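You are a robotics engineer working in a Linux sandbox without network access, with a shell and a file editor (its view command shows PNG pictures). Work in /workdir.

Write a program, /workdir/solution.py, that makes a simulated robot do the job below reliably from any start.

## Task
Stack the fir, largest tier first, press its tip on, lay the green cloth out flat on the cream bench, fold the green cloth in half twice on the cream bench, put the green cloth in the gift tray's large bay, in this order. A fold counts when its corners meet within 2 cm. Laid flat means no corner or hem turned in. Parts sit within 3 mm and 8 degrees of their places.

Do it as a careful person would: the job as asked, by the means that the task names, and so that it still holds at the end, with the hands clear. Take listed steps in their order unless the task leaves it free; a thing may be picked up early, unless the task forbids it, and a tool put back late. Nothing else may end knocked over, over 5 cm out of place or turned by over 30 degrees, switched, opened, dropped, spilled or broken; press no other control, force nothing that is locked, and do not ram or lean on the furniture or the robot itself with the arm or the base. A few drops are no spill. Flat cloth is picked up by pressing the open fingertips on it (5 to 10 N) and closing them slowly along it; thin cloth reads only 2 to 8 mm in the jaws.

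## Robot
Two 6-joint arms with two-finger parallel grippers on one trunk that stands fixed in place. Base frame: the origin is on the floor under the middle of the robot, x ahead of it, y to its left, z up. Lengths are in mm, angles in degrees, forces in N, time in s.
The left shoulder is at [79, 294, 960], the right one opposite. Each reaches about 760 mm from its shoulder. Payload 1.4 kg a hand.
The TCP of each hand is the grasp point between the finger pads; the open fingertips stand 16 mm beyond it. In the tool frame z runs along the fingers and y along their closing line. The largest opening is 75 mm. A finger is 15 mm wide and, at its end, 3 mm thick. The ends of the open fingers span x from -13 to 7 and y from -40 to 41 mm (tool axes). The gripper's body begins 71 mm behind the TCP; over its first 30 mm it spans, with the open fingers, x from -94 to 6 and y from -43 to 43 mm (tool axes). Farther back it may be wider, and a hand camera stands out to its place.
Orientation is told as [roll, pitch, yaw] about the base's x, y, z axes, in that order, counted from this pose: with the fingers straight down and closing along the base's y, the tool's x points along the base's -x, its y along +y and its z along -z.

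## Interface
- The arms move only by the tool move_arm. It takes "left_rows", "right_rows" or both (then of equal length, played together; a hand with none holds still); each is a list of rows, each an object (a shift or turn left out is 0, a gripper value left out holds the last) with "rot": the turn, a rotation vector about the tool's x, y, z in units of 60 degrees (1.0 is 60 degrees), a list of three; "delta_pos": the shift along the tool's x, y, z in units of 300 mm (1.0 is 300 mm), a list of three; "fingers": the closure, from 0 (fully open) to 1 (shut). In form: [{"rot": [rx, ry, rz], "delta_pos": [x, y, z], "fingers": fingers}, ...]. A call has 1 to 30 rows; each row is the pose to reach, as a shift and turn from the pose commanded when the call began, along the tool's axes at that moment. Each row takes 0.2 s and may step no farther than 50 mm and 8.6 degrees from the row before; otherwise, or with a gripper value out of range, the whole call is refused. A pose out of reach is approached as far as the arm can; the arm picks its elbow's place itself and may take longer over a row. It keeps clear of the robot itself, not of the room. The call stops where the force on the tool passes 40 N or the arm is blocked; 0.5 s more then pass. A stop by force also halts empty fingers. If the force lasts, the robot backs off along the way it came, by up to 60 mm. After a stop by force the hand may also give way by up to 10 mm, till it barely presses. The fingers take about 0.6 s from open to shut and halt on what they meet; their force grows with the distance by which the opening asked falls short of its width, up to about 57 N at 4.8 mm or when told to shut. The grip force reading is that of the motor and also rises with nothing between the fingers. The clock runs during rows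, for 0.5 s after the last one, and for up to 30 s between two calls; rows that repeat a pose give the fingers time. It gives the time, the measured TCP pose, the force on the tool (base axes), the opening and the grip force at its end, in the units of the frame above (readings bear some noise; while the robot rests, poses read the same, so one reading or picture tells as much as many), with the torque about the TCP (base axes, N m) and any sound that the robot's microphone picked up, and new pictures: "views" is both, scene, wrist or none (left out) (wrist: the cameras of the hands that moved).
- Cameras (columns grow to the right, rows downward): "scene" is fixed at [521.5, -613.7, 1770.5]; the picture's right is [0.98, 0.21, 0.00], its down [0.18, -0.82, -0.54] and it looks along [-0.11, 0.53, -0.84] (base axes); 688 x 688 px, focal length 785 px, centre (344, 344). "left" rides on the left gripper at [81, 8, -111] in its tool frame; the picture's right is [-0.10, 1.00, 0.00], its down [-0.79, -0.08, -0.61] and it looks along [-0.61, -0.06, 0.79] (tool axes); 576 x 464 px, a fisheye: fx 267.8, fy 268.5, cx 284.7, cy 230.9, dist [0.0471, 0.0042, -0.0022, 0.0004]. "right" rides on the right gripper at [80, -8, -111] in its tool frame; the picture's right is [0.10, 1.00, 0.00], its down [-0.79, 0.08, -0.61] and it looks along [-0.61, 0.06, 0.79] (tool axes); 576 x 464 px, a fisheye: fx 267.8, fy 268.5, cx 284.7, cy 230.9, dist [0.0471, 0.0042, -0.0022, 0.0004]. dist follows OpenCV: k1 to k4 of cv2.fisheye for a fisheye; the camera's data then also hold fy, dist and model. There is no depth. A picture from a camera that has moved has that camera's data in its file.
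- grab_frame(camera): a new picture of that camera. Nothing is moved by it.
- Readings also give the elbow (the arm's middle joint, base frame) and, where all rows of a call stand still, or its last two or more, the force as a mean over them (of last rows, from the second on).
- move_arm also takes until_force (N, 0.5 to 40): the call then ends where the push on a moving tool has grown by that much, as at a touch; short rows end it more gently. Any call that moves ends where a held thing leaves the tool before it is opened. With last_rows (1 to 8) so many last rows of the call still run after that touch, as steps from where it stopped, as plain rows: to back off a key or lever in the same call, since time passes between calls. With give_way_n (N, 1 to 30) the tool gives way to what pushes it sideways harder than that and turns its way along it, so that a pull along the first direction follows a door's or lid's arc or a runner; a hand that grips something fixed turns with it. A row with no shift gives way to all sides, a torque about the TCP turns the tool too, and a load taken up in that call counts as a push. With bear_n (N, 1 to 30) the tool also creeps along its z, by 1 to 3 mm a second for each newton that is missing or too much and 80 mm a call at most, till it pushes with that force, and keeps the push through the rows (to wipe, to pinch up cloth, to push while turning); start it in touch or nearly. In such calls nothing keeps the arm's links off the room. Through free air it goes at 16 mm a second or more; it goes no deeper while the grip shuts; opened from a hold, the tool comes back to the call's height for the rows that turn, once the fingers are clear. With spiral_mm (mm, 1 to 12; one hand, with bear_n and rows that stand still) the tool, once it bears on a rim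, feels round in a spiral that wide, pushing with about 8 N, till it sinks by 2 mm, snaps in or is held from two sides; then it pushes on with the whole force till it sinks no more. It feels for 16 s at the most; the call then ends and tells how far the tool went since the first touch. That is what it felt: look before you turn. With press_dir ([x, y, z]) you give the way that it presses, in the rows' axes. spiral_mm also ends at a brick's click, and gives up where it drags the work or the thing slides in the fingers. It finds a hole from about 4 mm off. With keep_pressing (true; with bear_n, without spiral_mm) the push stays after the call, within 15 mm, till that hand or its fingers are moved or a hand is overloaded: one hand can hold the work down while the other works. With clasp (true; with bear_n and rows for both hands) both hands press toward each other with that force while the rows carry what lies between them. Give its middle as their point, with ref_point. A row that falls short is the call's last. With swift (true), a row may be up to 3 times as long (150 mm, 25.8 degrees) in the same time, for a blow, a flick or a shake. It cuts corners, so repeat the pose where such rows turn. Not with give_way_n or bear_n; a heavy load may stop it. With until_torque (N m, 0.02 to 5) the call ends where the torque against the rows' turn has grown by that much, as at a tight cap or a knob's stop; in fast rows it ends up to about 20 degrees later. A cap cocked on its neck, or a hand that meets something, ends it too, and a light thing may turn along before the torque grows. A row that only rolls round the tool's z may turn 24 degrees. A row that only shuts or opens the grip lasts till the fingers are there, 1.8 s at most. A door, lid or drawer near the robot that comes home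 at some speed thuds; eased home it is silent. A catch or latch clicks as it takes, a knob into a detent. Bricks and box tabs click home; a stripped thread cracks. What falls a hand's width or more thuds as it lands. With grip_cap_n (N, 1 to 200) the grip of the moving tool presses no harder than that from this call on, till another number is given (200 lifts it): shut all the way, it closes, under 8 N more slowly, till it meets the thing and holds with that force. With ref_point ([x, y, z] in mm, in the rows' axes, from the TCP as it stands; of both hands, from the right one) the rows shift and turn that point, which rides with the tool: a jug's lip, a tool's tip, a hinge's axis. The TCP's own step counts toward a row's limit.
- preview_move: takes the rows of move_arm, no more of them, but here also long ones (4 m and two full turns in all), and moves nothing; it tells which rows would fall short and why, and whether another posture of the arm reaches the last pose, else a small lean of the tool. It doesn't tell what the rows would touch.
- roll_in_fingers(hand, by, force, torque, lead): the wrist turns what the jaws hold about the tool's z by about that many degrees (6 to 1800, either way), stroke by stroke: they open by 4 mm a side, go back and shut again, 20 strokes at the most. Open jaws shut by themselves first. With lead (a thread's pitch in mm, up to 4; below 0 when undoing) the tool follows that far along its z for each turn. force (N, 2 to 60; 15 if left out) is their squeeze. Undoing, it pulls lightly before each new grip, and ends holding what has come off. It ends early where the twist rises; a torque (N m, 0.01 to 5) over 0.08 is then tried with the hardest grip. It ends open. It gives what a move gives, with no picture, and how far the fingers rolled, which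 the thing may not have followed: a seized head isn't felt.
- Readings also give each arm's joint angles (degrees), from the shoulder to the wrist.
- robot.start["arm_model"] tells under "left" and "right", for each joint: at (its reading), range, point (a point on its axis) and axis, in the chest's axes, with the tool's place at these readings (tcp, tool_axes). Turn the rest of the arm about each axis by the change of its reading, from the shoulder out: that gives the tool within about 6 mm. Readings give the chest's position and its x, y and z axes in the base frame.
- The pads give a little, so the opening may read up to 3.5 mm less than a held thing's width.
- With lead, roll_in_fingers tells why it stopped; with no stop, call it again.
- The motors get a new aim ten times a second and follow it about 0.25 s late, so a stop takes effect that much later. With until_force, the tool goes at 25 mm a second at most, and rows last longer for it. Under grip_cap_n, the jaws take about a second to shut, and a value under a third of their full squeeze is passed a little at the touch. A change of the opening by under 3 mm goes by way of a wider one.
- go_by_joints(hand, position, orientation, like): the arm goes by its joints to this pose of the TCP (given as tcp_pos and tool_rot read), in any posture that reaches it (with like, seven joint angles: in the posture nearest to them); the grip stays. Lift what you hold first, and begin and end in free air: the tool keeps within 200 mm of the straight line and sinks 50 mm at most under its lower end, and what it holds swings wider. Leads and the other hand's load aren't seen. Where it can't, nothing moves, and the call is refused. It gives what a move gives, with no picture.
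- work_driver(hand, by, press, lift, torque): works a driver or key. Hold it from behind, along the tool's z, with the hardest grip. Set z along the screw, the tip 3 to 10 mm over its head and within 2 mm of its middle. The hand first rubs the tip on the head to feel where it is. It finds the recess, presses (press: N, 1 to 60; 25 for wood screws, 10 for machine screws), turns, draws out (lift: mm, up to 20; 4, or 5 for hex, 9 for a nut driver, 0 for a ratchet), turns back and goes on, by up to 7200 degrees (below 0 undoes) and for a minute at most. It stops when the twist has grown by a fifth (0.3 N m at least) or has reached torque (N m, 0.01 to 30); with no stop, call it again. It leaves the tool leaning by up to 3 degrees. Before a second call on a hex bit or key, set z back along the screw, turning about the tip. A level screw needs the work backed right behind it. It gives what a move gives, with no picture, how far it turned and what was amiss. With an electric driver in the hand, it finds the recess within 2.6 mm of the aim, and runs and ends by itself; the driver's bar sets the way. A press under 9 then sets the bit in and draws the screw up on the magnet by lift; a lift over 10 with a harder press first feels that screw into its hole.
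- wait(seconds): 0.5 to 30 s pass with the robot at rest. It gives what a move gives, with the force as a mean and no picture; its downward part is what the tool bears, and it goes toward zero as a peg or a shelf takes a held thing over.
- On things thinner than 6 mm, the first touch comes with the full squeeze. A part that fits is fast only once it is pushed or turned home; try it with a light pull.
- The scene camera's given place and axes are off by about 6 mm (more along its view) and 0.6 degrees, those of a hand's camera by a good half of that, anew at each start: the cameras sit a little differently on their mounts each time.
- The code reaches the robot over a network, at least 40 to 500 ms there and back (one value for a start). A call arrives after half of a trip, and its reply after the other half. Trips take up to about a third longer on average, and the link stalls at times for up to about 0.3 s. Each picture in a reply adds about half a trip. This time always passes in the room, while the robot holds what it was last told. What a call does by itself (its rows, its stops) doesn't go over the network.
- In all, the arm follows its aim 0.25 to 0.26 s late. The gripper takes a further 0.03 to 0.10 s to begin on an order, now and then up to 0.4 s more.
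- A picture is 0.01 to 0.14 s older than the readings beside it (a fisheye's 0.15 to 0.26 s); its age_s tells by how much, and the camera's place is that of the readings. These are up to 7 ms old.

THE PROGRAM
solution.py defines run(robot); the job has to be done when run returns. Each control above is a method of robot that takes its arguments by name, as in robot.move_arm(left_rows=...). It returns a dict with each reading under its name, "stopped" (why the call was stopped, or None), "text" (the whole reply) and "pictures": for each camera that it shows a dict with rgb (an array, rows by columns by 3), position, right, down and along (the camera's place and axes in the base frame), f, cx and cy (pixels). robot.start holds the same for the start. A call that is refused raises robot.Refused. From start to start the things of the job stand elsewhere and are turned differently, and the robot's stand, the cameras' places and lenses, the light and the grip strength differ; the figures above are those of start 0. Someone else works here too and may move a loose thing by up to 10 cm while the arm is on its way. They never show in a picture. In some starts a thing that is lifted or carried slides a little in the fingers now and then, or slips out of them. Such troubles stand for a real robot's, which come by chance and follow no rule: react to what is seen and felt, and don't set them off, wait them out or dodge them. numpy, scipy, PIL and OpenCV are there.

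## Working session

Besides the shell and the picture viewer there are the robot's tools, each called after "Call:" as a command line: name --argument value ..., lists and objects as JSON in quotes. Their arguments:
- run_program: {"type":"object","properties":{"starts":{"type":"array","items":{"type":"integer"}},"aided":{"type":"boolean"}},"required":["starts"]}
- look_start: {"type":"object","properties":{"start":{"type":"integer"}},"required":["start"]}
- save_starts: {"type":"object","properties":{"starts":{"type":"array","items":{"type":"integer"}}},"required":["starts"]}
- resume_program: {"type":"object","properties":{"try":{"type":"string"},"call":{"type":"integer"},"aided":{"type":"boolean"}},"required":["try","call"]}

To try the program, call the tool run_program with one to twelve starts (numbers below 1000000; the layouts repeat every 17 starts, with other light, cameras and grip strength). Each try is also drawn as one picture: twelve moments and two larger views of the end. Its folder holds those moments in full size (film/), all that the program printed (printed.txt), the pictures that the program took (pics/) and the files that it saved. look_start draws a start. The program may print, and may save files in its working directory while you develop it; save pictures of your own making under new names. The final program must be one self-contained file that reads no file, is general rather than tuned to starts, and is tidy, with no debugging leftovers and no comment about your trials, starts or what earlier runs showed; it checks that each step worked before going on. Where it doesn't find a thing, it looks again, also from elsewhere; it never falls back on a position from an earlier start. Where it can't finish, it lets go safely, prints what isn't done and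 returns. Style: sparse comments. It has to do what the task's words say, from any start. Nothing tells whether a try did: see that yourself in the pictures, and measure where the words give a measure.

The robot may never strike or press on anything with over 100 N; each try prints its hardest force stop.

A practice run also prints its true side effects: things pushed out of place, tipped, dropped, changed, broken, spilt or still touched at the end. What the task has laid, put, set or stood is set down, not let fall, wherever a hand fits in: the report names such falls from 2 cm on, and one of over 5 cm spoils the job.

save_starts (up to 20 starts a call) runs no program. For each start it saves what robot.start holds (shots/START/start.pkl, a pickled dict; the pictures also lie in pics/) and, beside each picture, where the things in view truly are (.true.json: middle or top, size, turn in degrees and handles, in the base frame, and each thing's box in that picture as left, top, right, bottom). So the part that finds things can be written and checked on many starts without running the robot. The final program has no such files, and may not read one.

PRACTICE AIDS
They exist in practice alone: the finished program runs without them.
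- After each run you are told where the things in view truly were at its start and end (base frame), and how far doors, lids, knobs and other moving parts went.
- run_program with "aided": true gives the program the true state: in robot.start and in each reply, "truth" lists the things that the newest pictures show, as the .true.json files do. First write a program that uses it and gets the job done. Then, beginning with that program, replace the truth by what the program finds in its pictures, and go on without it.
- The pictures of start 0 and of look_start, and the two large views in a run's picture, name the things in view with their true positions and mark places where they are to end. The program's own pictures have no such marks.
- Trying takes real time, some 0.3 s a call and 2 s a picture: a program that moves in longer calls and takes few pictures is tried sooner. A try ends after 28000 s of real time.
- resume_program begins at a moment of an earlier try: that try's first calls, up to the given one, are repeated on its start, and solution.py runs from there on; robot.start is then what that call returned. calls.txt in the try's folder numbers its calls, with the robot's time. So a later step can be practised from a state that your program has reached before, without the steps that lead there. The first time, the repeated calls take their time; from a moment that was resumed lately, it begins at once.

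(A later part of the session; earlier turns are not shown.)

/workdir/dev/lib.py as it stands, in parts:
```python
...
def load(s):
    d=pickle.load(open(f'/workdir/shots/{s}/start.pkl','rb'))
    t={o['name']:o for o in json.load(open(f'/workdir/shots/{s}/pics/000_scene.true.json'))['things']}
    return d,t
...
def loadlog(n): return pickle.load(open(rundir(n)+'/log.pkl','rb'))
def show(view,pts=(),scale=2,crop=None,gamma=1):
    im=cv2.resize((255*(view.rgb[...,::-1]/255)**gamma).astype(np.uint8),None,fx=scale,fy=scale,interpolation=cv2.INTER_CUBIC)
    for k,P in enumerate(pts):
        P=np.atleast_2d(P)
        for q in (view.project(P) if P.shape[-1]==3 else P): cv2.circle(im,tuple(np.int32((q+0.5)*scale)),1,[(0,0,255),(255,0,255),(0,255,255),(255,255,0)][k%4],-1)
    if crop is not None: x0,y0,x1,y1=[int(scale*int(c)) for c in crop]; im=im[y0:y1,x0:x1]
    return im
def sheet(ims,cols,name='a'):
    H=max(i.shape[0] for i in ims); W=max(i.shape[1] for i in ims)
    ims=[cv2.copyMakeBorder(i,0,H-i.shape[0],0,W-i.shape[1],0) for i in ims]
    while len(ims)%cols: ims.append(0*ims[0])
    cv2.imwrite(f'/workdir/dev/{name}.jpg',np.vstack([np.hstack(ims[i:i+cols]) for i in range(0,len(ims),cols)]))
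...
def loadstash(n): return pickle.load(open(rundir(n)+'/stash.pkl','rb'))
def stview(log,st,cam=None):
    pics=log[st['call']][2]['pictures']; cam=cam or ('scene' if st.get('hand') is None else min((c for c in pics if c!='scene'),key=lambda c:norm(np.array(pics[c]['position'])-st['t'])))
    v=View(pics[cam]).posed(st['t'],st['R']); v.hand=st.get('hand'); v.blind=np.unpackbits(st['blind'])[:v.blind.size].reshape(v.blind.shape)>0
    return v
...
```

```bash
cd /workdir && cat dev/x3.py dev/xlib.py dev/lib.py dev/devtail.py dev/film.py dev/build.sh dev/t4.py
```

```text
def lay_at(C, grips, course, goal, new_course, drift=0):
    pts = [g.stations[0, :2] + drift * g.gap / 2 * heading(g.stations[0, 3]) for g in grips]
    old = np.array([*np.mean(pts, 0), course]); new = np.array([*goal, course + wrap(new_course - course)]); lays = []
    for g, p in zip(grips, pts):
        same = PINCH_STANCES[PINCH_STANCES[:, :, 1] @ g.stance[:, 1] > 0]
        s = Stroke([[*p, 1, g.stations[0, 3]]], g.gap, same).moved(old, new)
        ch = s.choices(C.cell, g.hand)
        if ch: s = max(ch, key=lambda c: c[0])[1]
        else: s.hand, s.stance = g.hand, g.stance; say('no level lay')
        s.course = new_course; lays.append(s)
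    return lays
def snap(C, tag):
    cell = C.cell; cell.reply = {'pictures': {}}; view = View(cell.picture('scene')).posed(cell.camera.t, cell.camera.R)
    t = cell.robot.truth['green cloth']; say('SNAP', tag, t['own_corners'])
    stash(cell, tag, view, raw=np.mean([h.pose[0] for h in cell.hands], 0))
def hoist(C, grips, lays, hang):
    up, down = C.carry_ways(grips, lays, hang)
    C.cell.follow(up, step=20, rest=2); snap(C, 'hang')
    C.cell.follow(down, step=16, rest=1); snap(C, 'laid')
def true_corners(C):
    cell = C.cell; return cell.W(cell.robot.truth['green cloth']['own_corners'])
def pinch2(C, grips, drift, force):
    cell = C.cell; todo = list(grips)
    for k in range(3):
        VAR['pinch'] = force + 3 * k
        C.pinch([copy.copy(g) for g in todo], drift)
        todo = [g for g in todo if g.hand.width < 0.6]
        if not todo: return
        for g in todo: wrist(cell, g.hand, 'miss')
        C.leave(todo)
    raise Failed('no pinch')
def lift1(C):
    cell = C.cell
    def strokes(S):
        f = S.frame + [0, 0, 180 * (abs(wrap(S.frame[2])) > 90)]
        E, F = place(f, [[70, -123], [3, 123]]); b = bearing(F - E) - 90
        return [Stroke([[*p, 1, b]], 64, PINCH_STANCES) for p in (E, F)]
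    grips = C.arrange(strokes); pinch2(C, grips, 0, 7)
    lays = lay_at(C, grips, grips[0].stations[0, 3], [530, 120], 12)
    up, down = C.carry_ways(grips, lays, 240); cell.follow({h: up[h] + down[h] for h in up}, step=30)
    cell.drive({h: [(*h.aim, 40)] * 2 for h in cell.hands}); C.leave(lays)
    C.look()
def lift2(C, kind, out, gap, drift, force, release):
    cell = C.cell
    A, B = true_corners(C)[:2]; b = bearing(A - B) - 90; strokes = []
    for P, side in ((A, 1), (B, -1)):
        d = b - side * kind
        tip = P + out * heading(d) + (kind == 90) * 18 * heading(b) + (kind == 0) * 18 * heading(b - side * 90)
        strokes.append(Stroke([[*tip + (gap / 2 + 2) * heading(d), 1, d]], gap, PINCH_STANCES))
    m, grips = cast_strokes(cell, strokes); say('lift2', m)
    pinch2(C, grips, drift, force)
    wrist(cell, cell.left, 'pinch')
    lays = lay_at(C, grips, b + 180, [305, 130], 180, drift)
    hoist(C, grips, lays, 345 - (out + gap - 15) * np.cos(np.radians(kind)))
    def shifted(d, z, gap=None): return {s.hand: [(s.pose(0)[0] + at(d * heading(s.stations[0, 3]), z), s.pose(0)[1], s.hand.gap if gap is None else gap)] for s in lays}
    if release == 'press':
        aims = cell.press({s.hand: s.pose(0) for s in lays}, 4)
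        for s in lays: s.stations = s.stations + [*aims[s.hand][0] - s.pose(0)[0], 0]
        C.work_jaws(lays, 0, 4, min(75, gap + 8), 1)
    else:
        cell.follow(shifted(-37, 9, 75), step=5, rest=1)
    wrist(cell, cell.left, 'open')
    C.leave(lays)
    C.look()
def fold1(C, gap, release):
    cell = C.cell; c = C.sheet.corners
    E, F = (c[0] + c[1]) / 2, (c[2] + c[3]) / 2; u = unit(F - E); b = bearing(u * np.sign(u[1])) - 90
    m, grips = cast_strokes(cell, [Stroke([[*p, 1, b]], gap, PINCH_STANCES) for p in (E + 22 * u, F - 22 * u)]); say('fold1', m)
    pinch2(C, grips, 0, 7)
    lays = lay_at(C, grips, b + 180, [350, 120], 180)
    for s in lays:
        if release == 'tilt': s.stance = turn([0, -35, 0]) @ s.stance
    hoist(C, grips, lays, 165)
    def shifted(d, z, gap): return {s.hand: [(s.pose(0)[0] + [d, 0, z], s.pose(0)[1], gap)] for s in lays}
    if release == 'tilt':
        cell.follow(shifted(0, 12, 16), rest=2); cell.follow(shifted(-50, 24, 16), step=8)
    else:
        cell.follow(shifted(-22, 10, 50), step=5); cell.follow(shifted(-70, 14, 50), step=8)
    C.leave(lays); C.size = np.array([290., 180.]); C.look()
    P = true_corners(C); say('FOLD', P[0] - P[3], P[1] - P[2])
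def experiment(robot):
    v = (start_no(robot) - 5) // 17
    cell = setup(robot); C = Cloth(cell); C.look()
    lift1(C)
    V = [(45, 14, 56, 0, 7, 'press'), (45, 28, 70, 1, 9, 'press'), (45, 5, 70, 1, 7, 'air'), (45, 14, 70, 0.5, 7, 'air'),
         (90, 10, 56, 1, 7, 'press'), (90, 10, 56, 0.5, 7, 'air'), (90, -8, 70, 1, 7, 'air'), (90, 22, 60, 1, 9, 'press'),
         (0, 10, 56, 0, 7, 'press'), (0, -8, 70, 0, 7, 'air'), (0, 25, 56, 0, 7, 'air'), (90, -20, 64, 0, 7, 'air')][v]
    say('VARIANT', V); lift2(C, *V)
    fold1(C, (50, 64, 74)[v % 3], ('tilt', 'brush')[v % 2])
CAMS = {0: [521.5, -613.7, 1770.5], 1: [372.6, -1211.0, 1659.7], 2: [624.9, -1571.3, 1806.6], 3: [464.9, -1012.9, 1949.3], 4: [541.3, 654.4, 1662.6], 5: [495.0, 741.3, 1519.6], 6: [213.9, -777.4, 1666.1], 7: [552.3, 870.9, 1549.3], 8: [58.1, 837.9, 1484.3], 9: [291.2, -887.2, 1470.5], 10: [572.0, 682.7, 1718.8], 11: [458.2, -754.1, 1652.9], 12: [675.0, 655.3, 1686.7], 13: [506.8, 692.4, 1680.7], 14: [335.0, -895.3, 1414.1], 15: [661.9, -830.5, 1424.7], 16: [613.0, 672.9, 1626.8], 22: [85.1, -712.2, 1690.9], 39: [486.9, -1230.2, 1707.0], 56: [-91.2, -1307.6, 2136.5], 73: [-97.4, -837.8, 1449.9], 90: [569.4, -1301.0, 1577.3], 107: [-257.2, -1306.9, 2057.9], 124: [-84.1, -1197.5, 1610.6], 141: [-38.8, -874.2, 1444.6], 158: [-80.6, -831.1, 1473.8], 175: [273.8, -999.3, 1409.9], 192: [446.2, -939.5, 1515.1]}
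def start_no(robot):
    return min(CAMS, key=lambda s: norm(np.array(CAMS[s]) - robot.start['pictures']['scene']['position']))
def setup(robot, hands=('left', 'right')):
    cell = Cell(robot); cell.learn_room()
    g = robot.truth['gift tray']; tg = np.array([*g['centre'][:2], 0]); cell.W = lambda p: place(cell.tray, local(tg, p))
    cell.post = cell.W(np.array(tg[:2]) + [-115, 50])
    for h in hands: cell.warm_up(getattr(cell, h))
    return cell
def look(cell, tag, aside=True):
    if aside: view = cell.overlook(cell.bench_points())
    else:
        cell.reply = {'pictures': {}}; view = View(cell.picture('scene')).posed(cell.camera.t, cell.camera.R)
    t = cell.robot.truth['green cloth']; P = cell.W(t['own_corners'])
    say('LOOK', tag, np.round(at(P, np.array(t['own_corners'])[:, 2])).astype(int).tolist(), t['lies_open'], t['top_z']); stash(cell, tag, view, corners=P)
    return P
def on_cloth(xy, z, R):
    return at(xy, z + 1) - lowest_corner(R) * [0.6 * (abs(R[2, 0]) > 0.05)] * [1, 1, 0] - lowest_corner(R) * UP, R
def jaws(cell, hand, stations, prefer=0):
    best = -1e9, None
    for flip in (90, -90):
        for lean in range(-25, 41, 5):
            poses = [on_cloth(xy, z, attitude(b + flip, lean)) for xy, z, b in stations]
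            spare = min(slack(hand.side, *hand.as_read(*pose)) for pose in poses)
            room = min(cell.clearance(hand, *pose, 75, alone=True) for pose in poses)
            merit = 0.4 * min(spare, 12) + 5 * min(spare, 0) + min(room, 15) - 0.15 * abs(lean - prefer)
            if merit > best[0]: best = merit, [R for _, R in poses], flip, lean, spare, room
    say('jaws', hand.side, best[2:])
    return best[1]
def hover(cell, hand, xy, R, gap=75):
    cell.travel(hand, *on_cloth(xy, BENCH_Z + 55, R), gap, views='wrist')
    stash(cell, 'hover', cell.glance(hand))
def pinch(cell, spots, gap, force, rows=6, shift=None):
    cell.follow({h: [(*on_cloth(xy, BENCH_Z + 35, R), gap)] for h, (xy, R) in spots.items()})
    aims = cell.press({h: on_cloth(xy, BENCH_Z, R) for h, (xy, R) in spots.items()}, force)
    cell.follow({h: [(*h.pushing(p + (0 if shift is None else t * at(shift[h], 0.)), R, force), gap * (1 - t)) for t in np.linspace(0, 1, rows + 1)[1:]] for h, (p, R) in aims.items()}, rest=1)
    say('PINCH', [h.width for h in spots])
def wrist(cell, hand, tag):
    view = hand.eye(cell.picture(hand.side)); view.hand = hand.pose; stash(cell, tag, view)
VAR = dict(pinch=7, extra=25)
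def seen(cloth, view, tag='look'):
    cell = cloth.cell; t = cell.robot.truth.get('green cloth'); S = cloth.sheet; kw = {}
    say('SHEET', S.frame, [round(f.depth) for f in S.flaps], np.round(norm(S.corners - np.roll(S.corners, -1, 0))), 'area', round(area(S.outline) / np.prod(S.size), 3))
    if t and 'gift tray' in cell.robot.truth:
        tg = np.array([*cell.robot.truth['gift tray']['centre'][:2], 0]); T = np.array(t['own_corners']); kw['corners'] = P = place(cell.tray, local(tg, T))
        say('TRUE', np.round(at(P, T[:, 2])).astype(int).tolist(), t['lies_open'], t['top_z'])
    stash(cell, tag, view, centre=S.frame[:2], polys=[S.corners], half=max(S.size) * 0.5 + 80, **kw)
def peek(cloth, hand, tag):
    if VAR.get('peek'): wrist(cloth.cell, hand, tag)
import glob,pickle,json,sys,time
for _f in sorted(glob.glob('/workdir/src/[a-y]_*.py')): exec(compile(open(_f).read(),_f,'exec'))
np.set_printoptions(precision=1, suppress=True, linewidth=200)
def load(s):
    d=pickle.load(open(f'/workdir/shots/{s}/start.pkl','rb'))
    t={o['name']:o for o in json.load(open(f'/workdir/shots/{s}/pics/000_scene.true.json'))['things']}
    return d,t
def rundir(n): n=str(n).split(':'); return glob.glob(f'/workdir/runs/{int(n[0]):03d}_*'+(f'start{n[1]}' if n[1:] else ''))[0]
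def loadlog(n): return pickle.load(open(rundir(n)+'/log.pkl','rb'))
def show(view,pts=(),scale=2,crop=None,gamma=1):
    im=cv2.resize((255*(view.rgb[...,::-1]/255)**gamma).astype(np.uint8),None,fx=scale,fy=scale,interpolation=cv2.INTER_CUBIC)
    for k,P in enumerate(pts):
        P=np.atleast_2d(P)
        for q in (view.project(P) if P.shape[-1]==3 else P): cv2.circle(im,tuple(np.int32((q+0.5)*scale)),1,[(0,0,255),(255,0,255),(0,255,255),(255,255,0)][k%4],-1)
    if crop is not None: x0,y0,x1,y1=[int(scale*int(c)) for c in crop]; im=im[y0:y1,x0:x1]
    return im
def sheet(ims,cols,name='a'):
    H=max(i.shape[0] for i in ims); W=max(i.shape[1] for i in ims)
    ims=[cv2.copyMakeBorder(i,0,H-i.shape[0],0,W-i.shape[1],0) for i in ims]
    while len(ims)%cols: ims.append(0*ims[0])
    cv2.imwrite(f'/workdir/dev/{name}.jpg',np.vstack([np.hstack(ims[i:i+cols]) for i in range(0,len(ims),cols)]))
def trueview(s,pic=None):
    d,t=load(s); v=View(pic or d['pictures']['scene']); b=np.array([*t['cream bench']['top'][:2],0]); g=np.array([*t['gift tray']['centre'][:2],0])
    P,B=room_edges(b,g,local(g,v.t))
    def draw(x): w=v.moved(x,v.t); return w.project(P),w.normals(P,B)
    x,_,m=fit_edges(v.grey,v.blind,draw,np.diag(np.square([10,10,10,.5,.5,.5])),25)
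    return v.moved(x,v.t)
VERB=[0]
def say(*a):
    if VERB[0]: print(*a)
def stash(*a,**k): pass
def trace(*a): pass
def loadstash(n): return pickle.load(open(rundir(n)+'/stash.pkl','rb'))
def stview(log,st,cam=None):
    pics=log[st['call']][2]['pictures']; cam=cam or ('scene' if st.get('hand') is None else min((c for c in pics if c!='scene'),key=lambda c:norm(np.array(pics[c]['position'])-st['t'])))
    v=View(pics[cam]).posed(st['t'],st['R']); v.hand=st.get('hand'); v.blind=np.unpackbits(st['blind'])[:v.blind.size].reshape(v.blind.shape)>0
    return v
VAR = dict(pinch=7, extra=25)

import pickle, time, traceback
np.set_printoptions(precision=1, suppress=True, linewidth=250, legacy='1.25')
def say(*a):
    import re
    print(re.sub(r'\[ ', '[', re.sub(r'(?<=\S) +', ' ', ' '.join(map(str, a)))), file=open('say.txt', 'a'))
KNOWN = ('stopped', 'text', 'time_s', 'chest', 'truth', 'pictures', 'left_', 'right_', 'left joints', 'right joints')
def trace(cell, hand, n, options):
    r = cell.reply
    extra = {k: v for k, v in r.items() if not k.startswith(KNOWN)}
    say('  .', len(cell.robot.log) - 1, hand.side[0], 't', r['time_s'], 'n', n, hand.pose[0], 'e', hand.reading[0] - hand.aim[0], 'F', hand.force, 'w', hand.width, r['stopped'] or '', extra or '')
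class Spy:
    def __init__(self, robot):
        self.robot, self.start, self.Refused = robot, robot.start, robot.Refused
        if 'scene' not in robot.start['pictures']: self.start = {**robot.start, **{k: v for k, v in robot.grab_frame(camera='scene').items() if k in ('pictures', 'truth')}}
        self.log = [('start', {}, robot.start)]; self.truth = {}; self.keep(self.start); self.stash = []
    def keep(self, r):
        for o in r.get('truth') or []: self.truth[o['name']] = o
    def __getattr__(self, name):
        def call(**kw):
            r = getattr(self.robot, name)(**kw)
            self.log.append((name, kw, {**r, 'pictures': dict(r['pictures'])}))
            if r['pictures']: self.keep(r)
            return r
        return call
def stash(cell, tag, view=None, **kw):
    cell.robot.stash.append(dict(tag=tag, call=len(cell.robot.log) - 1, bench=cell.bench, tray=cell.tray, **({} if view is None else dict(t=view.t, R=view.R, blind=np.packbits(view.blind), hand=getattr(view, 'hand', None))), **kw))
_run = globals().get('experiment') or run
def run(robot):
    spy = Spy(robot); t0 = time.process_time()
    try:
        _run(spy)
    except Exception:
        say(traceback.format_exc()); print(traceback.format_exc().strip().split("\n")[-1][-80:])
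    finally:
        say('cpu', time.process_time() - t0)
        pickle.dump(spy.log, open('log.pkl', 'wb')); pickle.dump(spy.stash, open('stash.pkl', 'wb'))
from lib import *
# film.py size cols runs... [-t tags]
a=sys.argv[1:]; tags=None
if '-t' in a: tags=a[a.index('-t')+1].split(','); a=a[:a.index('-t')]
W=int(a[0]); ims=[]
for n in a[2:]:
    log=loadlog(n); k=0
    cnt={}
    for st in loadstash(n):
        cnt[st['tag']]=cnt.get(st['tag'],-1)+1; st['tag']+=str(cnt[st['tag']])
        if 't' not in st or (st['tag'][:5] in ('hover','sight') if tags is None else not any(st['tag'].startswith(t) for t in tags)): continue
        v=stview(log,st)
        if 'raw' in st:
            c=st['raw']*[1,1,.5]+[0,0,370]; q=v.project(c); h=280*v.f[0]/norm(c-v.t)
            im=cv2.warpAffine(show(v,scale=1,gamma=.75),np.array([[W/2/h,0,W/2-q[0]*W/2/h],[0,W/2/h,W/2-q[1]*W/2/h]]),(W,W))
        elif v.lens is None:
            c=st['centre'] if 'centre' in st else np.mean(st['corners'],0); h=st.get('half',270)
            P=at(grid(c-h,c+h,2*h/W)[:W,:W],742.)[::-1,::-1]
            im=np.uint8(np.clip(1.2*np.stack([v.sample(v.rgb[...,j],P) for j in (2,1,0)],-1),0,255)).copy()
            px=lambda q: np.int32(W-1-(np.asarray(q)[...,:2]-c+h)[...,::-1]*W/2/h)
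            for nm,q in zip('ABCD',st.get('corners',[])): cv2.circle(im,tuple(px(q)),2,(0,0,255),-1); cv2.putText(im,nm,tuple(px(q)+3),0,.4,(0,0,255),1)
            for poly in st.get('polys',[]): cv2.polylines(im,[px(poly)],True,(255,0,255),1)
        else: im=cv2.resize(show(v,scale=1,crop=(130,70,440,380),gamma=.7),(W,W))
        cv2.putText(im,f"{n} {st['tag']}",(3,12),0,.4,(255,0,0),1); ims.append(im); k+=1
    if k>int(a[1])/2:
        while len(ims)%int(a[1]): ims.append(0*ims[0])
sheet(ims,int(a[1]))
#!/bin/bash
cd /workdir
if [ "$1" = final ]; then cat src/[a-z]_*.py | grep -v '#dev$' > solution.py
else cat src/[a-z]_*.py "$@" dev/devtail.py > solution.py; fi
python3 -m py_compile solution.py && wc -l solution.py; date
from lib import *
VERB[0]=1
exec(open('xlib.py').read()); exec(open('x3.py').read())
class Rb: pass
def mk(s):
    d,t=load(s); r=Rb(); r.start=d; cell=Cell(r); cell.camera=trueview(s); cell.bench=np.array([*t['cream bench']['top'][:2],0]); cell.tray=np.array([*t['gift tray']['centre'][:2],0]); cell.post=cell.tray[:2]+[-115,50]
    C=Cloth(cell); C.sheet=Sheet(find_outline(cell.camera,cell.bench),CLOTH_SIZE); return C,cell
if __name__=='__main__':
  C,cell=mk(5)
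  for kind in (0,45,90):
    m,grips=cast_strokes(cell,[Stroke([[350,y,1,-sd*kind]],60,PINCH_STANCES) for y,sd in ((220,1),(0,-1))])
    for g in grips: g.hand.reading=g.pose(0)
    lays=lay_at(C,grips,180,[320,110],180,1); up,down=C.carry_ways(grips,lays,310)
    for h in up: print(kind,h.side,np.int32([slack(h.side,*p) for p in up[h]+down[h]]))
    if kind==45: print(np.int32([[*p[0],*solve_arm(h.side,*p)] for p in up[h]+down[h]])[::2])
```

```bash
cd /workdir && cat src/e_*.py
```

```text
# ----------------------------------------------------------------- the fir

class Part:
    """A turned piece, as rings of (radius, height)."""

    def __init__(self, name, *rings):
        self.name, self.radius, self.height = name, rings[0][0], rings[-1][1]
        circle = heading(np.arange(0, 360, 5))
        self.points = np.vstack([at(radius * circle, z) for radius, z in rings])

    def outline(self, view, base, R=np.eye(3), swell=0.0):
        scale = 1 + swell / self.radius
        pixels = view.project(base + (self.points * [scale, scale, 1]) @ R.T)
        normals = heading(np.arange(0, 360, 10))
        return pixels[(pixels @ normals.T).argmax(0)], normals


TIERS = [Part(name + ' tier', (radius, 0.0), (radius, 6.7), (radius - 9, 17.0)) for name, radius in
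         (('largest', 29.0), ('large', 25.7), ('middle', 22.5), ('small', 19.2), ('smallest', 16.0))]
TIP = Part('tip', (13.0, 0.0), (13.0, 10.0), (1.0, 31.0))
FOOT = Part('foot', (42.0, 0.0), (42.0, 14.0))
POST_RADIUS = 4.0
POST_TOP_Z = TRAY_FLOOR_Z + 128
FIRST_SEAT_Z = TRAY_FLOOR_Z + 35
FIR_ENVELOPE = ((30, FIRST_SEAT_Z + 30), (23, FIRST_SEAT_Z + 62), (16, FIRST_SEAT_Z + 118))


def fit_part(view, part, centre, spread=3.0):
    """Where a part stands on the bench, how much wider it looks than it is, and how well it fits."""
    def draw(x):
        return part.outline(view, at(centre + x[:2], BENCH_Z), swell=x[2])

    x, _, matched = fit_edges(view.red, view.blind, draw, np.diag([spread ** 2, spread ** 2, 4.0]), 12, noise=0.5)
    return centre + x[:2], x[2], matched.mean()


def green_spots(view):
    """Middle and radius of each small round green thing, taken to stand on the bench."""
    spots, green = [], cv2.GaussianBlur(view.green, (0, 0), 1.0)
    # The higher levels part neighbours that touch in the picture; the cloth's squares are too pale for them.
    for level, core in ((0.06, 0.17), (0.14, 0.35), (0.3, 0.37)):
        for contour in cv2.findContours(np.uint8(green > level), cv2.RETR_EXTERNAL, cv2.CHAIN_APPROX_NONE)[0]:
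            if len(contour) < 16 or cv2.contourArea(contour) < 30:
                continue
            points = view.cast(contour[:, 0], BENCH_Z + 4)
            away = unit(points.mean(0) - view.t[:2])
            depth, across = points @ away, points @ perp(away)
            radius = np.ptp(across) / 2
            centre = (depth.min() + radius) * away + (across.min() + radius) * perp(away)
            if not 9 < radius < 38 or np.ptp(depth) > 130 or any(norm(centre - spot) < 15 for spot, _ in spots):
                continue
            fits = [(part, *fit_part(view, part, centre)) for part in TIERS + [TIP] if -9.1 < part.radius - radius < 5]
            part, centre, swell, quality = max(fits, key=lambda fit: fit[3] - 0.1 * abs(fit[2]))
            inside = cv2.fillPoly(np.zeros(green.shape, np.uint8), [contour], 1) > 0
            if quality > 0.6 and np.percentile(green[inside], 85) > core and view.blind[inside].mean() < 0.3:
                spots.append((centre, part.radius + swell + 0.4))
    return spots


def find_foot(view, tray):
    """The middle of the dark red disc in the tray, or None."""
    cells = place(tray, grid(-TRAY_SIZE / 2, TRAY_SIZE / 2, 2.0))
    redness = np.float32(view.sample(view.green, at(cells, TRAY_FLOOR_Z + FOOT.height)))
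    redness = np.float32(redness < np.median(redness) - 0.07)
    disc = np.float32(cv2.getStructuringElement(cv2.MORPH_ELLIPSE, (41, 41)))
    cover = cv2.filter2D(redness, -1, disc / disc.sum(), borderType=cv2.BORDER_CONSTANT)
    if cover.max() < 0.3:
        return None
    centre = cells[np.unravel_index(cover.argmax(), cover.shape)]
    x = fit_edges(view.grey, view.blind, lambda x: FOOT.outline(view, at(centre + x, TRAY_FLOOR_Z)), 9 * np.eye(2), 20)[0]
    return centre + x


def find_post_top(view, guess):
    """The middle of the post's pale end in a hand's view, or None."""
    cells = guess + grid([-16, -16], [16, 16], 0.5)
    plan = np.log(np.maximum(view.sample(view.red, at(cells, POST_TOP_Z)), 0) + 30)
    circle = heading(np.arange(0, 360, 15))
    index = grid([0, 0], plan.shape, 1)[..., None, ::-1]
    drop = pick(plan, index + circle * 2 * (POST_RADIUS - 1.2)) - pick(plan, index + circle * 2 * (POST_RADIUS + 1.2))
    score = np.clip(drop, -0.3, 0.3).mean(-1)
    centre = cells[np.unravel_index(score.argmax(), score.shape)]

    def draw(x):
        rim = at(centre + x[:2] + (POST_RADIUS + x[2]) * circle, POST_TOP_Z)
        return view.project(rim), view.normals(rim, -circle)

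    x, _, matched = fit_edges(view.red, view.blind, draw, np.diag([0.5, 0.5, 0.04]), 15, noise=0.5)
    say('   post top', centre + x[:2], 'from', guess, round(score.max(), 2), matched.mean(), round(x[2], 2))  #dev
    return centre + x[:2] if score.max() > 0.15 and matched.mean() > 0.7 else None


class Fir:
    """Stacks the tiers on the post and presses the tip on."""

    # Leaning back, the gripper's body passes beside the post and the camera looks down it.
    THREADING_LEANS = (-21, -17, -25)
    FETCHING_LEANS = (0, 15, 28, 36, 42, 46, 49)

    def __init__(self, cell):
        self.cell = cell
        self.loose = TIERS + [TIP]

    def build(self):
        cell = self.cell
        self.survey(cell.camera)
        seat = FIRST_SEAT_Z
        for part in TIERS + [TIP]:
            for _ in range(8):
                felt = self.mount(part, seat)
                if felt and self.seen_seated(seat):
                    break
                self.survey()
                if part not in cell.parts and (felt or self.seen_seated(seat)):
                    break
            else:
                raise Failed(f'the {part.name} is not on the fir')
            self.loose.remove(part)
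            seat += part.height
        if 'snap' not in cell.heard:
            raise Failed('the tip did not snap onto the post')

    def survey(self, view=None):
        """Find the foot and the loose parts; a hand looks for what the scene camera misses."""
        cell = self.cell
        view = view or cell.overlook(cell.bench_points())
        cell.parts = {}
        self.note_foot(view)
        self.note_parts(view, self.loose)
        cell.warm_up(cell.right)
        for hand, x, y, lean in ((cell.right, 400, -80, 22), (cell.right, 300, -200, 0), (cell.right, 420, -330, 25),
                                 (cell.left, 380, 60, 15), (cell.left, 380, 280, 15)):
            missing = [part for part in self.loose if part not in cell.parts]
            if not missing and cell.post is not None:
                break
            cell.warm_up(hand)
            cell.make_way(cell.other(hand))
            p = np.array([x, cell.bench[1] + y, 940.0])
            cell.travel(hand, p, attitude(bearing(p - SHOULDER[hand.side]), lean), 75, views='wrist')
            view = cell.glance(hand)
            self.note_foot(view)
            self.note_parts(view, missing)
        say('survey', cell.post, {p.name: c for p, c in cell.parts.items()})  #dev

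    def note_foot(self, view):
        if self.cell.post is None:
            self.cell.post = find_foot(view, self.cell.tray)

    def note_parts(self, view, parts, near=None):
        """Tell some parts in a view by their size. Returns those seen."""
        cell = self.cell
        taken = [centre for part, centre in cell.parts.items() if part not in parts]
        spots = [(centre, radius) for centre, radius in green_spots(view)
                 if cell.on_bench(centre, -10) and (near is None or norm(centre - near) < 130)
                 and all(norm(centre - other) > 25 for other in taken) and not self.behind_post(view, centre)]
        say('   spots', [(np.round(c, 1).tolist(), round(float(r), 1)) for c, r in spots])  #dev
        if not spots:
            return []
        misfit = np.array([[abs(part.radius - radius) / (3 if norm(cell.parts.get(part, 0) - centre) < 15 else 1)
                            for centre, radius in spots] for part in parts])
        seen = {parts[i]: spots[j][0] for i, j in zip(*linear_sum_assignment(np.minimum(misfit, 3) ** 2))
                if misfit[i, j] < (2.5 if near is None else 1.2)}
        cell.parts = {part: centre for part, centre in cell.parts.items()
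                      if all(norm(centre - other) > 15 for other in seen.values())} | seen
        return list(seen)

    def behind_post(self, view, centre):
        if self.cell.post is None:
            return False
        stack = np.array([[*self.cell.post, FIRST_SEAT_Z + 17 * k, 8] for k in range(7 - len(self.loose))])
        return screened(view.t, at(centre, BENCH_Z + 8), stack)

    @staticmethod
    def hold_pose(centre, z, R):
        """The pose at which the fingertips' lowest corner is level with a part's base, on its diameter."""
        return at(centre, z) - lowest_corner(R) * [0.3, 0.3, 1], R

    def best_attitude(self, hand, part, centre, leans, heights, prefer=None):
        """The merit and rotation of the roomiest way to hold a part at some heights over a place."""
        cell, best = self.cell, (-np.inf, None)
        radial = bearing(centre - SHOULDER[hand.side][:2])
        for rank, lean in enumerate(leans):
            for twist in range(-110, 111, 10):
                R = attitude(radial + twist, lean)
                poses = [self.hold_pose(centre, z, R) for z in heights]
                spare = min(slack(hand.side, *pose) for pose in poses)
                if spare < -8:
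                    continue
                room = min(cell.clearance(hand, *pose, self.opening(part), centre, alone=True) for pose in poses)
                merit = min(room, 16) + 0.4 * min(spare, 12) - 1.5 * rank - 0.03 * abs(twist - (prefer or 0))
                if room > 3 and merit > best[0] and all(hand.reaches(*pose) for pose in poses):
                    best = merit, R
        return best

    @staticmethod
    def opening(part):
        return min(75.0, 2 * part.radius + 20)

    def mount(self, part, seat):
        cell, hand = self.cell, self.cell.right
        if part not in cell.parts or cell.post is None:
            return False
        heights = (BENCH_Z, BENCH_Z + 45, BENCH_Z + 80)
        R = self.best_attitude(hand, part, cell.parts[part], self.THREADING_LEANS, heights, 50)[1]
        if R is None:
            if not self.fetch(part):
                return False
            R = self.best_attitude(hand, part, cell.parts[part], self.THREADING_LEANS, heights, 50)[1]
        held = R is not None and self.pick_up(hand, part, R)
        return held and self.thread(hand, part, held, seat)

    def fetch(self, part):
        """Bring a part that lies awkwardly to a free place where the right hand can take it."""
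        cell = self.cell
        heights = (BENCH_Z, BENCH_Z + 45)
        ways = [(*self.best_attitude(hand, part, cell.parts[part], self.FETCHING_LEANS + self.THREADING_LEANS, heights), hand)
                for hand in cell.hands]
        _, R, hand = max(ways, key=lambda way: way[0] + 3 * (way[2] is cell.right))
        if R is None:
            raise Failed(f'the {part.name} is out of reach')
        cell.warm_up(hand)
        spot, there = self.free_place(hand, part, np.degrees(np.arcsin(-R[2, 0])), cell.parts[part])
        say('fetch', part.name, hand.side, spot)  #dev
        return self.pick_up(hand, part, R) and self.put_down(hand, part, spot, there)

    def free_place(self, hand, part, lean, near):
        """A roomy place beside the tray, and the rotation with which the hand sets a part there."""
        cell, heights = self.cell, (BENCH_Z, BENCH_Z + 45)
        others = [centre for other, centre in cell.parts.items() if other is not part]
        places = []
        for spot in place(cell.tray, grid([-100, TRAY_SIZE[1] / 2 + 45], [260, TRAY_SIZE[1] / 2 + 200], 20).reshape(-1, 2)):
            room = min([norm(spot - centre) for centre in others] + [110])
            if room > 66 and norm(spot - SHOULDER['right'][:2]) < 545:
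                places.append((room - 0.1 * norm(spot - near), spot))
        for _, spot in sorted(places, key=lambda entry: -entry[0]):
            R = self.best_attitude(hand, part, spot, [lean], heights)[1]
            if R is not None and self.best_attitude(cell.right, part, spot, self.THREADING_LEANS[:1], heights, 50)[0] > 16:
                return spot, R
        raise Failed(f'there is no free place for the {part.name}')

    def holds(self, hand, part):
        return -5 < hand.width - 2 * part.radius < 2

    def put_down(self, hand, part, spot, R):
        cell = self.cell
        cell.travel(hand, *self.hold_pose(spot, BENCH_Z + 42, R), step=30)
        kept = self.holds(hand, part)
        if kept:
            cell.press({hand: self.hold_pose(spot, BENCH_Z, R)}, 2.0)
            cell.grip(hand, self.opening(part))
            cell.glide(hand, *self.hold_pose(spot, BENCH_Z + 45, R), step=20)
            cell.parts[part] = spot
        hand.load = 0.0
        return kept

    def pick_up(self, hand, part, R):
        """Take a part by its rim. Returns its base and axes in the hand's frame, or None."""
        cell = self.cell
        cell.make_way(cell.other(hand))
        planned = cell.parts[part]
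        say('pick', part.name, hand.side, planned, Rotation.from_matrix(R @ DOWN).as_euler('xyz', degrees=True))  #dev
        cell.travel(hand, *self.hold_pose(planned, BENCH_Z + 45 + max(0, -70 * R[2, 0]), R), 75, views='wrist')
        if part not in self.note_parts(cell.glance(hand), self.loose, planned) or norm(cell.parts[part] - planned) > 12:
            return None
        centre = cell.parts[part]
        if cell.clearance(hand, *self.hold_pose(centre, BENCH_Z, R), self.opening(part), centre) < 0:
            return None
        del cell.parts[part]
        cell.glide(hand, *self.hold_pose(centre, BENCH_Z + 36, R), self.opening(part))
        cell.press({hand: self.hold_pose(centre, BENCH_Z, R)}, 2.0)
        cell.drive({hand: [(*hand.aim, gap) for gap in (2 * part.radius + 3, 0, 0)]})
        p, grasp = hand.pose
        if self.holds(hand, part):
            cell.glide(hand, *self.hold_pose(centre, BENCH_Z + 45, R), step=15)
        if not self.holds(hand, part):
            cell.grip(hand, self.opening(part))
            cell.glide(hand, *self.hold_pose(centre, BENCH_Z + 45, R), step=20)
            return None
        hand.load = part.radius
        return (at(centre, BENCH_Z) - at(p, self.hold_pose(centre, BENCH_Z, R)[0][2])) @ grasp * [1, 0, 1], grasp.T

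    def see_held(self, view, part, held):
        """The held part's base in the hand's frame as the hand's view shows it, or None."""
        (p, R), (base, axes) = view.hand, held

        def draw(x):
            return part.outline(view, p + R @ base + at(x, 0.0), R @ axes, x[2])

        x, _, matched = fit_edges(view.red, view.blind, draw, np.diag([6.0, 6.0, 0.3]), 12, noise=0.5)
        say('   held', base, x, round(matched.mean(), 2))  #dev
        return base + at(x, 0.0) @ R if matched.mean() > 0.5 else None

    def sight(self, hand, part, held, R):
        """Look at the post's end and the held part in one picture. Returns the part's base, or None."""
        cell = self.cell
        for aside in (48, 60, 40):
            spot = cell.post - aside * unit(R[:2, 0])
            cell.travel(hand, at(spot, POST_TOP_Z + 14) - R @ held[0], R, step=30, views='wrist')
            if not self.holds(hand, part):
                return None
            view = cell.glance(hand)
            base, top = self.see_held(view, part, held), find_post_top(view, cell.post)
            stash(cell, 'sight', view, post=cell.post, top=top, held=held, base=base, part=part.name)  #dev
            if top is None:
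                foot = find_foot(view, cell.tray)
                cell.post = cell.post if foot is None else foot
            else:
                cell.post = top
                if base is not None:
                    return base
        return None

    def thread(self, hand, part, held, seat):
        """Slide a held part down the post and let go of it on its seat."""
        cell = self.cell
        lean = np.degrees(np.arcsin(-held[1][0, 2]))
        R = self.best_attitude(hand, part, cell.post, [lean], (seat, POST_TOP_Z + 15), 50)[1]
        if R is None:
            raise Failed('the post is out of reach')
        R = turn(np.degrees(np.cross(R @ held[1][:, 2], UP))) @ R

        def over(z):
            return at(cell.post, z) - R @ base, R

        def height():
            p, now = hand.pose
            return (p + now @ base)[2]

        for attempt in range(5):
            base = self.sight(hand, part, held, R)
            if base is None:
                break
            cell.follow({hand: [over(POST_TOP_Z + 12), over(POST_TOP_Z + 6)]}, step=14, rest=2, views='wrist')
            cell.glance(hand)
            nudge = 1.5 * heading(120 * attempt) * (attempt > 1)
            for _ in range(5):
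                off = cell.post + nudge - (hand.pose[0] + hand.pose[1] @ base)[:2]
                say('   off', off)  #dev
                if norm(off) < 0.6:
                    break
                cell.drive({hand: [(hand.aim[0] + at(0.8 * off, 0.0), hand.aim[1], 0)]})
            drop = height() - POST_TOP_Z + 6
            cell.drive({hand: [(hand.aim[0] - k * drop * UP, hand.aim[1], 0) for k in (0.25, 0.5, 0.75, 1, 1, 1)]})
            if self.press_home(hand, over(seat), height) if part is TIP else self.slide_down(hand, part, over, height, seat):
                cell.glide(hand, *over(height()))
                cell.grip(hand, self.opening(part))
                hand.load = 0.0
                cell.glide(hand, *over(POST_TOP_Z + 35), step=25)
                return True
            cell.glide(hand, *over(POST_TOP_Z + 14), step=10)
        if self.holds(hand, part):
            self.put_down(hand, part, *self.free_place(hand, part, lean, cell.post))
        hand.load = 0.0
        return False

    def slide_down(self, hand, part, over, height, seat):
        for z in (POST_TOP_Z - 12, seat - 1.5, seat - 6):
            self.cell.glide(hand, *over(z), step=10, rest=2)
            if not self.holds(hand, part) or height() > POST_TOP_Z - 7:
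                return False
            if height() < seat + 4:
                break
        return height() < seat + 8

    def press_home(self, hand, pose, height):
        """Push the tip down. Once it is low on the post it is never lifted, as the fir would come along."""
        cell = self.cell
        for force in (5, 10, 15, 20):
            cell.glide(hand, *hand.pushing(*pose, force), step=3, rest=2)
            if 'snap' in cell.heard and force >= 15:
                break
            if 'snap' not in cell.heard and force >= 10 and height() > POST_TOP_Z - 3:
                return False
        return True

    def seen_seated(self, seat):
        """Whether the scene camera sees the post covered just over a seat."""
        cell = self.cell
        across = perp(unit(cell.post - cell.camera.t[:2]))
        points = at(along(cell.post - 6 * across, cell.post + 6 * across, 1), seat + 3)
        view = cell.overlook(points)
        say('   seated', view.sample(view.green, points).min())  #dev
        return view.sample(view.green, points).min() > 0.06
```

```bash
cd /workdir/dev && python3 film.py 300 5 15:5 15:192 && cat ../shots/5/pics/000_scene.true.json | python3 -c "
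import json,sys
for o in json.load(sys.stdin)['things']:
    if o['name'] in('green cloth','gift tray','cream bench'): print(o)"; python3 -c "
from lib import *
for s in range(17):
    d,t=load(s); c=t['green cloth']; print(s, np.int32(t['cream bench']['top'][:2]), np.int32(t['gift tray']['centre'][:2]), np.int32(np.array(c['own_corners'])[:,:2]).tolist())
"
```

```text
{'name': 'green cloth', 'centre': [413.0, 158.0, 742.0], 'corners': [[368.0, 4.0, 750.0], [568.0, 4.0, 741.0], [551.0, 204.0, 741.0], [260.0, 304.0, 754.0]], 'top_z': 758.0, 'own_corners': [[284.0, 326.0, 741.0], [481.0, 115.0, 742.0], [568.0, 4.0, 741.0], [464.0, 179.0, 741.0]], 'lies_open': 0.64, 'box': [247, 369, 498, 552]}
{'name': 'cream bench', 'top': [457.0, -95.0, 740.0], 'size': [890.0, 570.0], 'yaw': -90.0}
{'name': 'gift tray', 'centre': [382.0, -390.0, 755.0], 'size': [236.0, 336.0, 30.0], 'yaw': -90.0, 'tilt': 0, 'foot_top_z': [740.0, 770.0], 'box': [252, 181, 432, 274]}
0 [507  55] [ 432 -240] [[339, 469], [555, 278], [652, 175], [537, 334]]
1 [457 -45] [ 382 -340] [[288, 251], [550, 129], [672, 55], [516, 178]]
2 [557 -45] [ 482 -340] [[338, 290], [597, 162], [717, 88], [563, 213]]
3 [557 -95] [ 482 -390] [[334, 189], [617, 135], [753, 97], [573, 173]]
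4 [457 -45] [ 382 -340] [[277, 347], [506, 171], [609, 76], [483, 227]]
5 [457 -95] [ 382 -390] [[284, 326], [481, 115], [568, 4], [464, 179]]
6 [457 -95] [ 382 -390] [[197, 222], [466, 116], [591, 53], [427, 164]]
7 [557  55] [ 482 -240] [[353, 448], [595, 290], [705, 203], [567, 345]]
8 [457   5] [ 382 -290] [[271, 347], [514, 191], [626, 105], [486, 245]]
9 [507   5] [ 432 -290] [[297, 351], [538, 192], [648, 104], [511, 246]]
10 [457  55] [ 382 -240] [[229, 348], [507, 268], [638, 217], [465, 310]]
11 [507   5] [ 432 -290] [[328, 344], [593, 229], [717, 161], [556, 278]]
12 [507   5] [ 432 -290] [[281, 335], [537, 201], [656, 125], [504, 253]]
13 [457   5] [ 382 -290] [[210, 365], [454, 210], [566, 125], [426, 264]]
14 [507   5] [ 432 -290] [[320, 371], [526, 168], [617, 61], [509, 228]]
15 [557  55] [ 482 -240] [[352, 344], [623, 245], [750, 185], [583, 292]]
16 [457 -45] [ 382 -340] [[269, 287], [523, 149], [640, 70], [491, 201]]
```

View /workdir/dev/a.jpg

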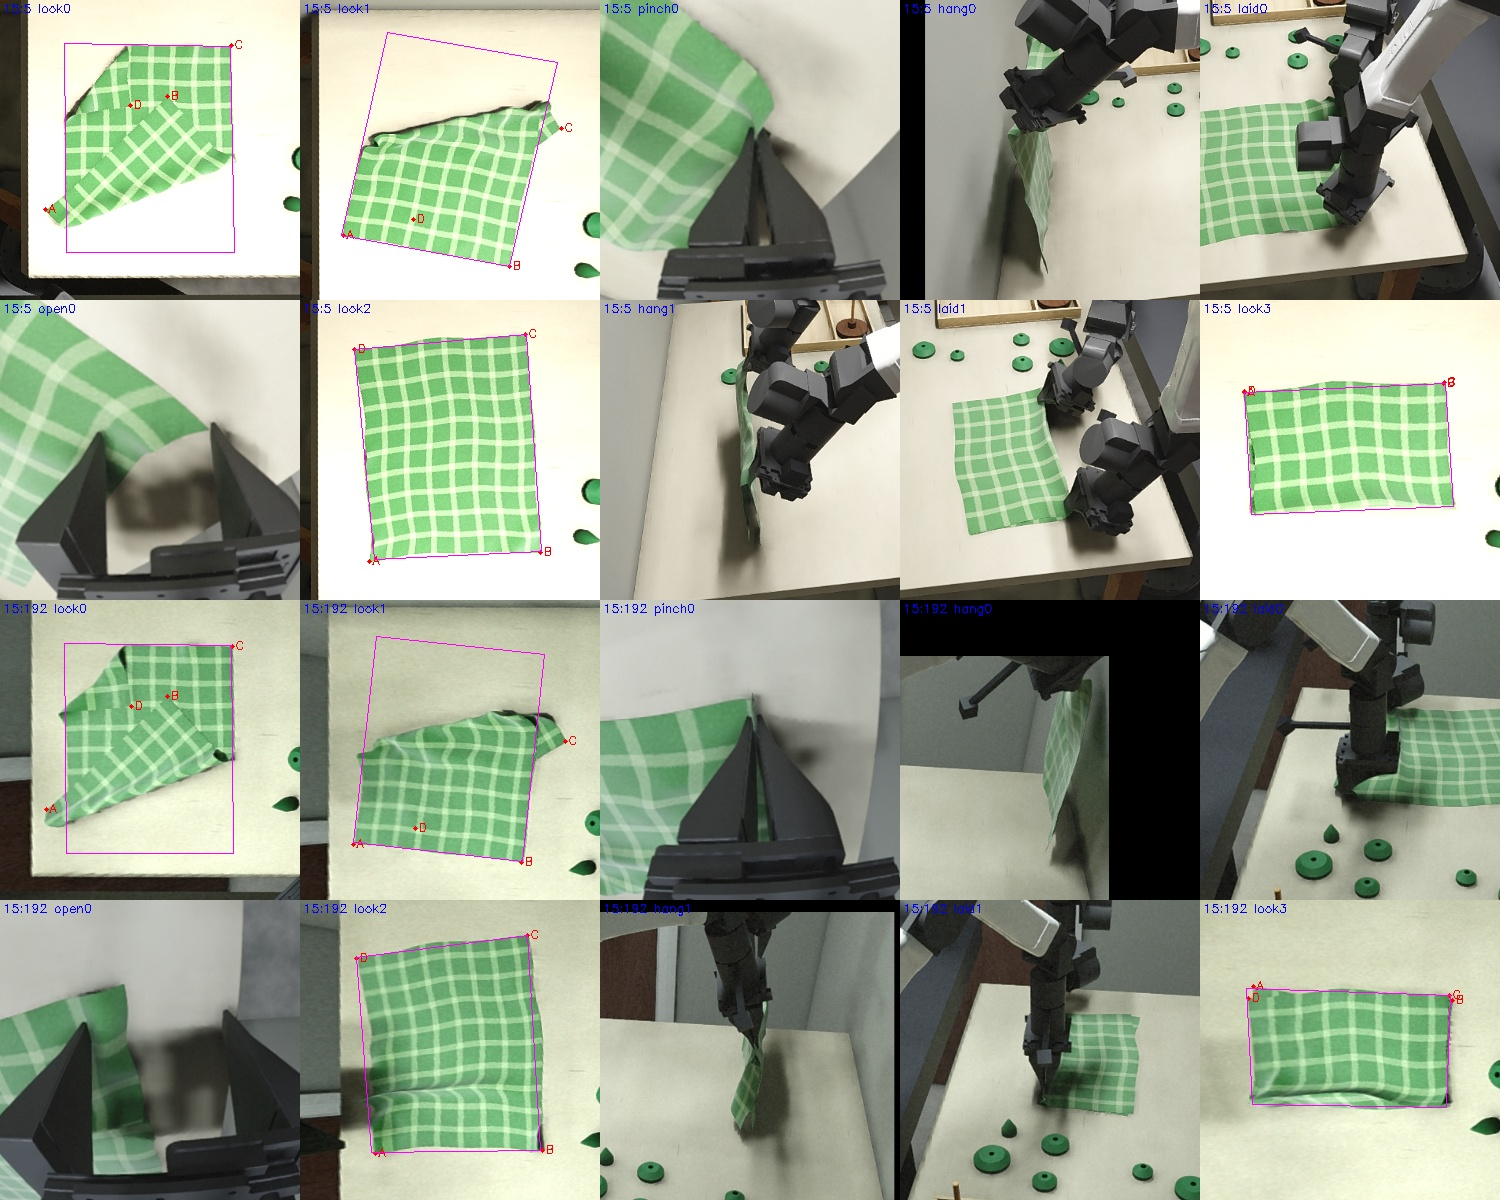

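```bash
cd /workdir/dev && ls ../runs/015_start56 && grep -rhi -o "someone[^.]*\.\|slipped[^.]*\.\|slid [^.]*\." ../runs/*/*.txt | sort | uniq -c | head; python3 -c "
from lib import *
ims=[]
for n in (56,73,107,124,141,158):
    log=loadlog(f'15:{n}'); st=[s for s in loadstash(f'15:{n}') if s['tag']=='look']
    s=st[min(1,len(st)-1)]; ims.append(cv2.resize(show(stview(log,s),scale=1),(400,400))); r=[l[2] for l in log[:s['call']+1] if 'left_tcp_pos' in l[2]][-1]; print(n,len(st),r['left_tcp_pos'],r['right_tcp_pos'])
sheet(ims,3)
"
```

```text
calls.txt
film
film.png
log.pkl
pics
printed.txt
say.txt
solution.py
stash.pkl
56 4 [483.7, 260.3, 839.5] [516.0, -70.9, 1075.5]
73 3 [353.9, 295.4, 997.5] [326.8, -174.5, 1000.9]
107 4 [363.8, 305.0, 997.5] [552.1, 3.2, 810.3]
124 3 [363.8, 296.9, 998.6] [332.6, -173.6, 1001.8]
141 4 [365.5, 301.3, 997.1] [334.3, -171.1, 1003.4]
158 4 [365.5, 307.9, 998.8] [335.7, -163.2, 1001.3]
```

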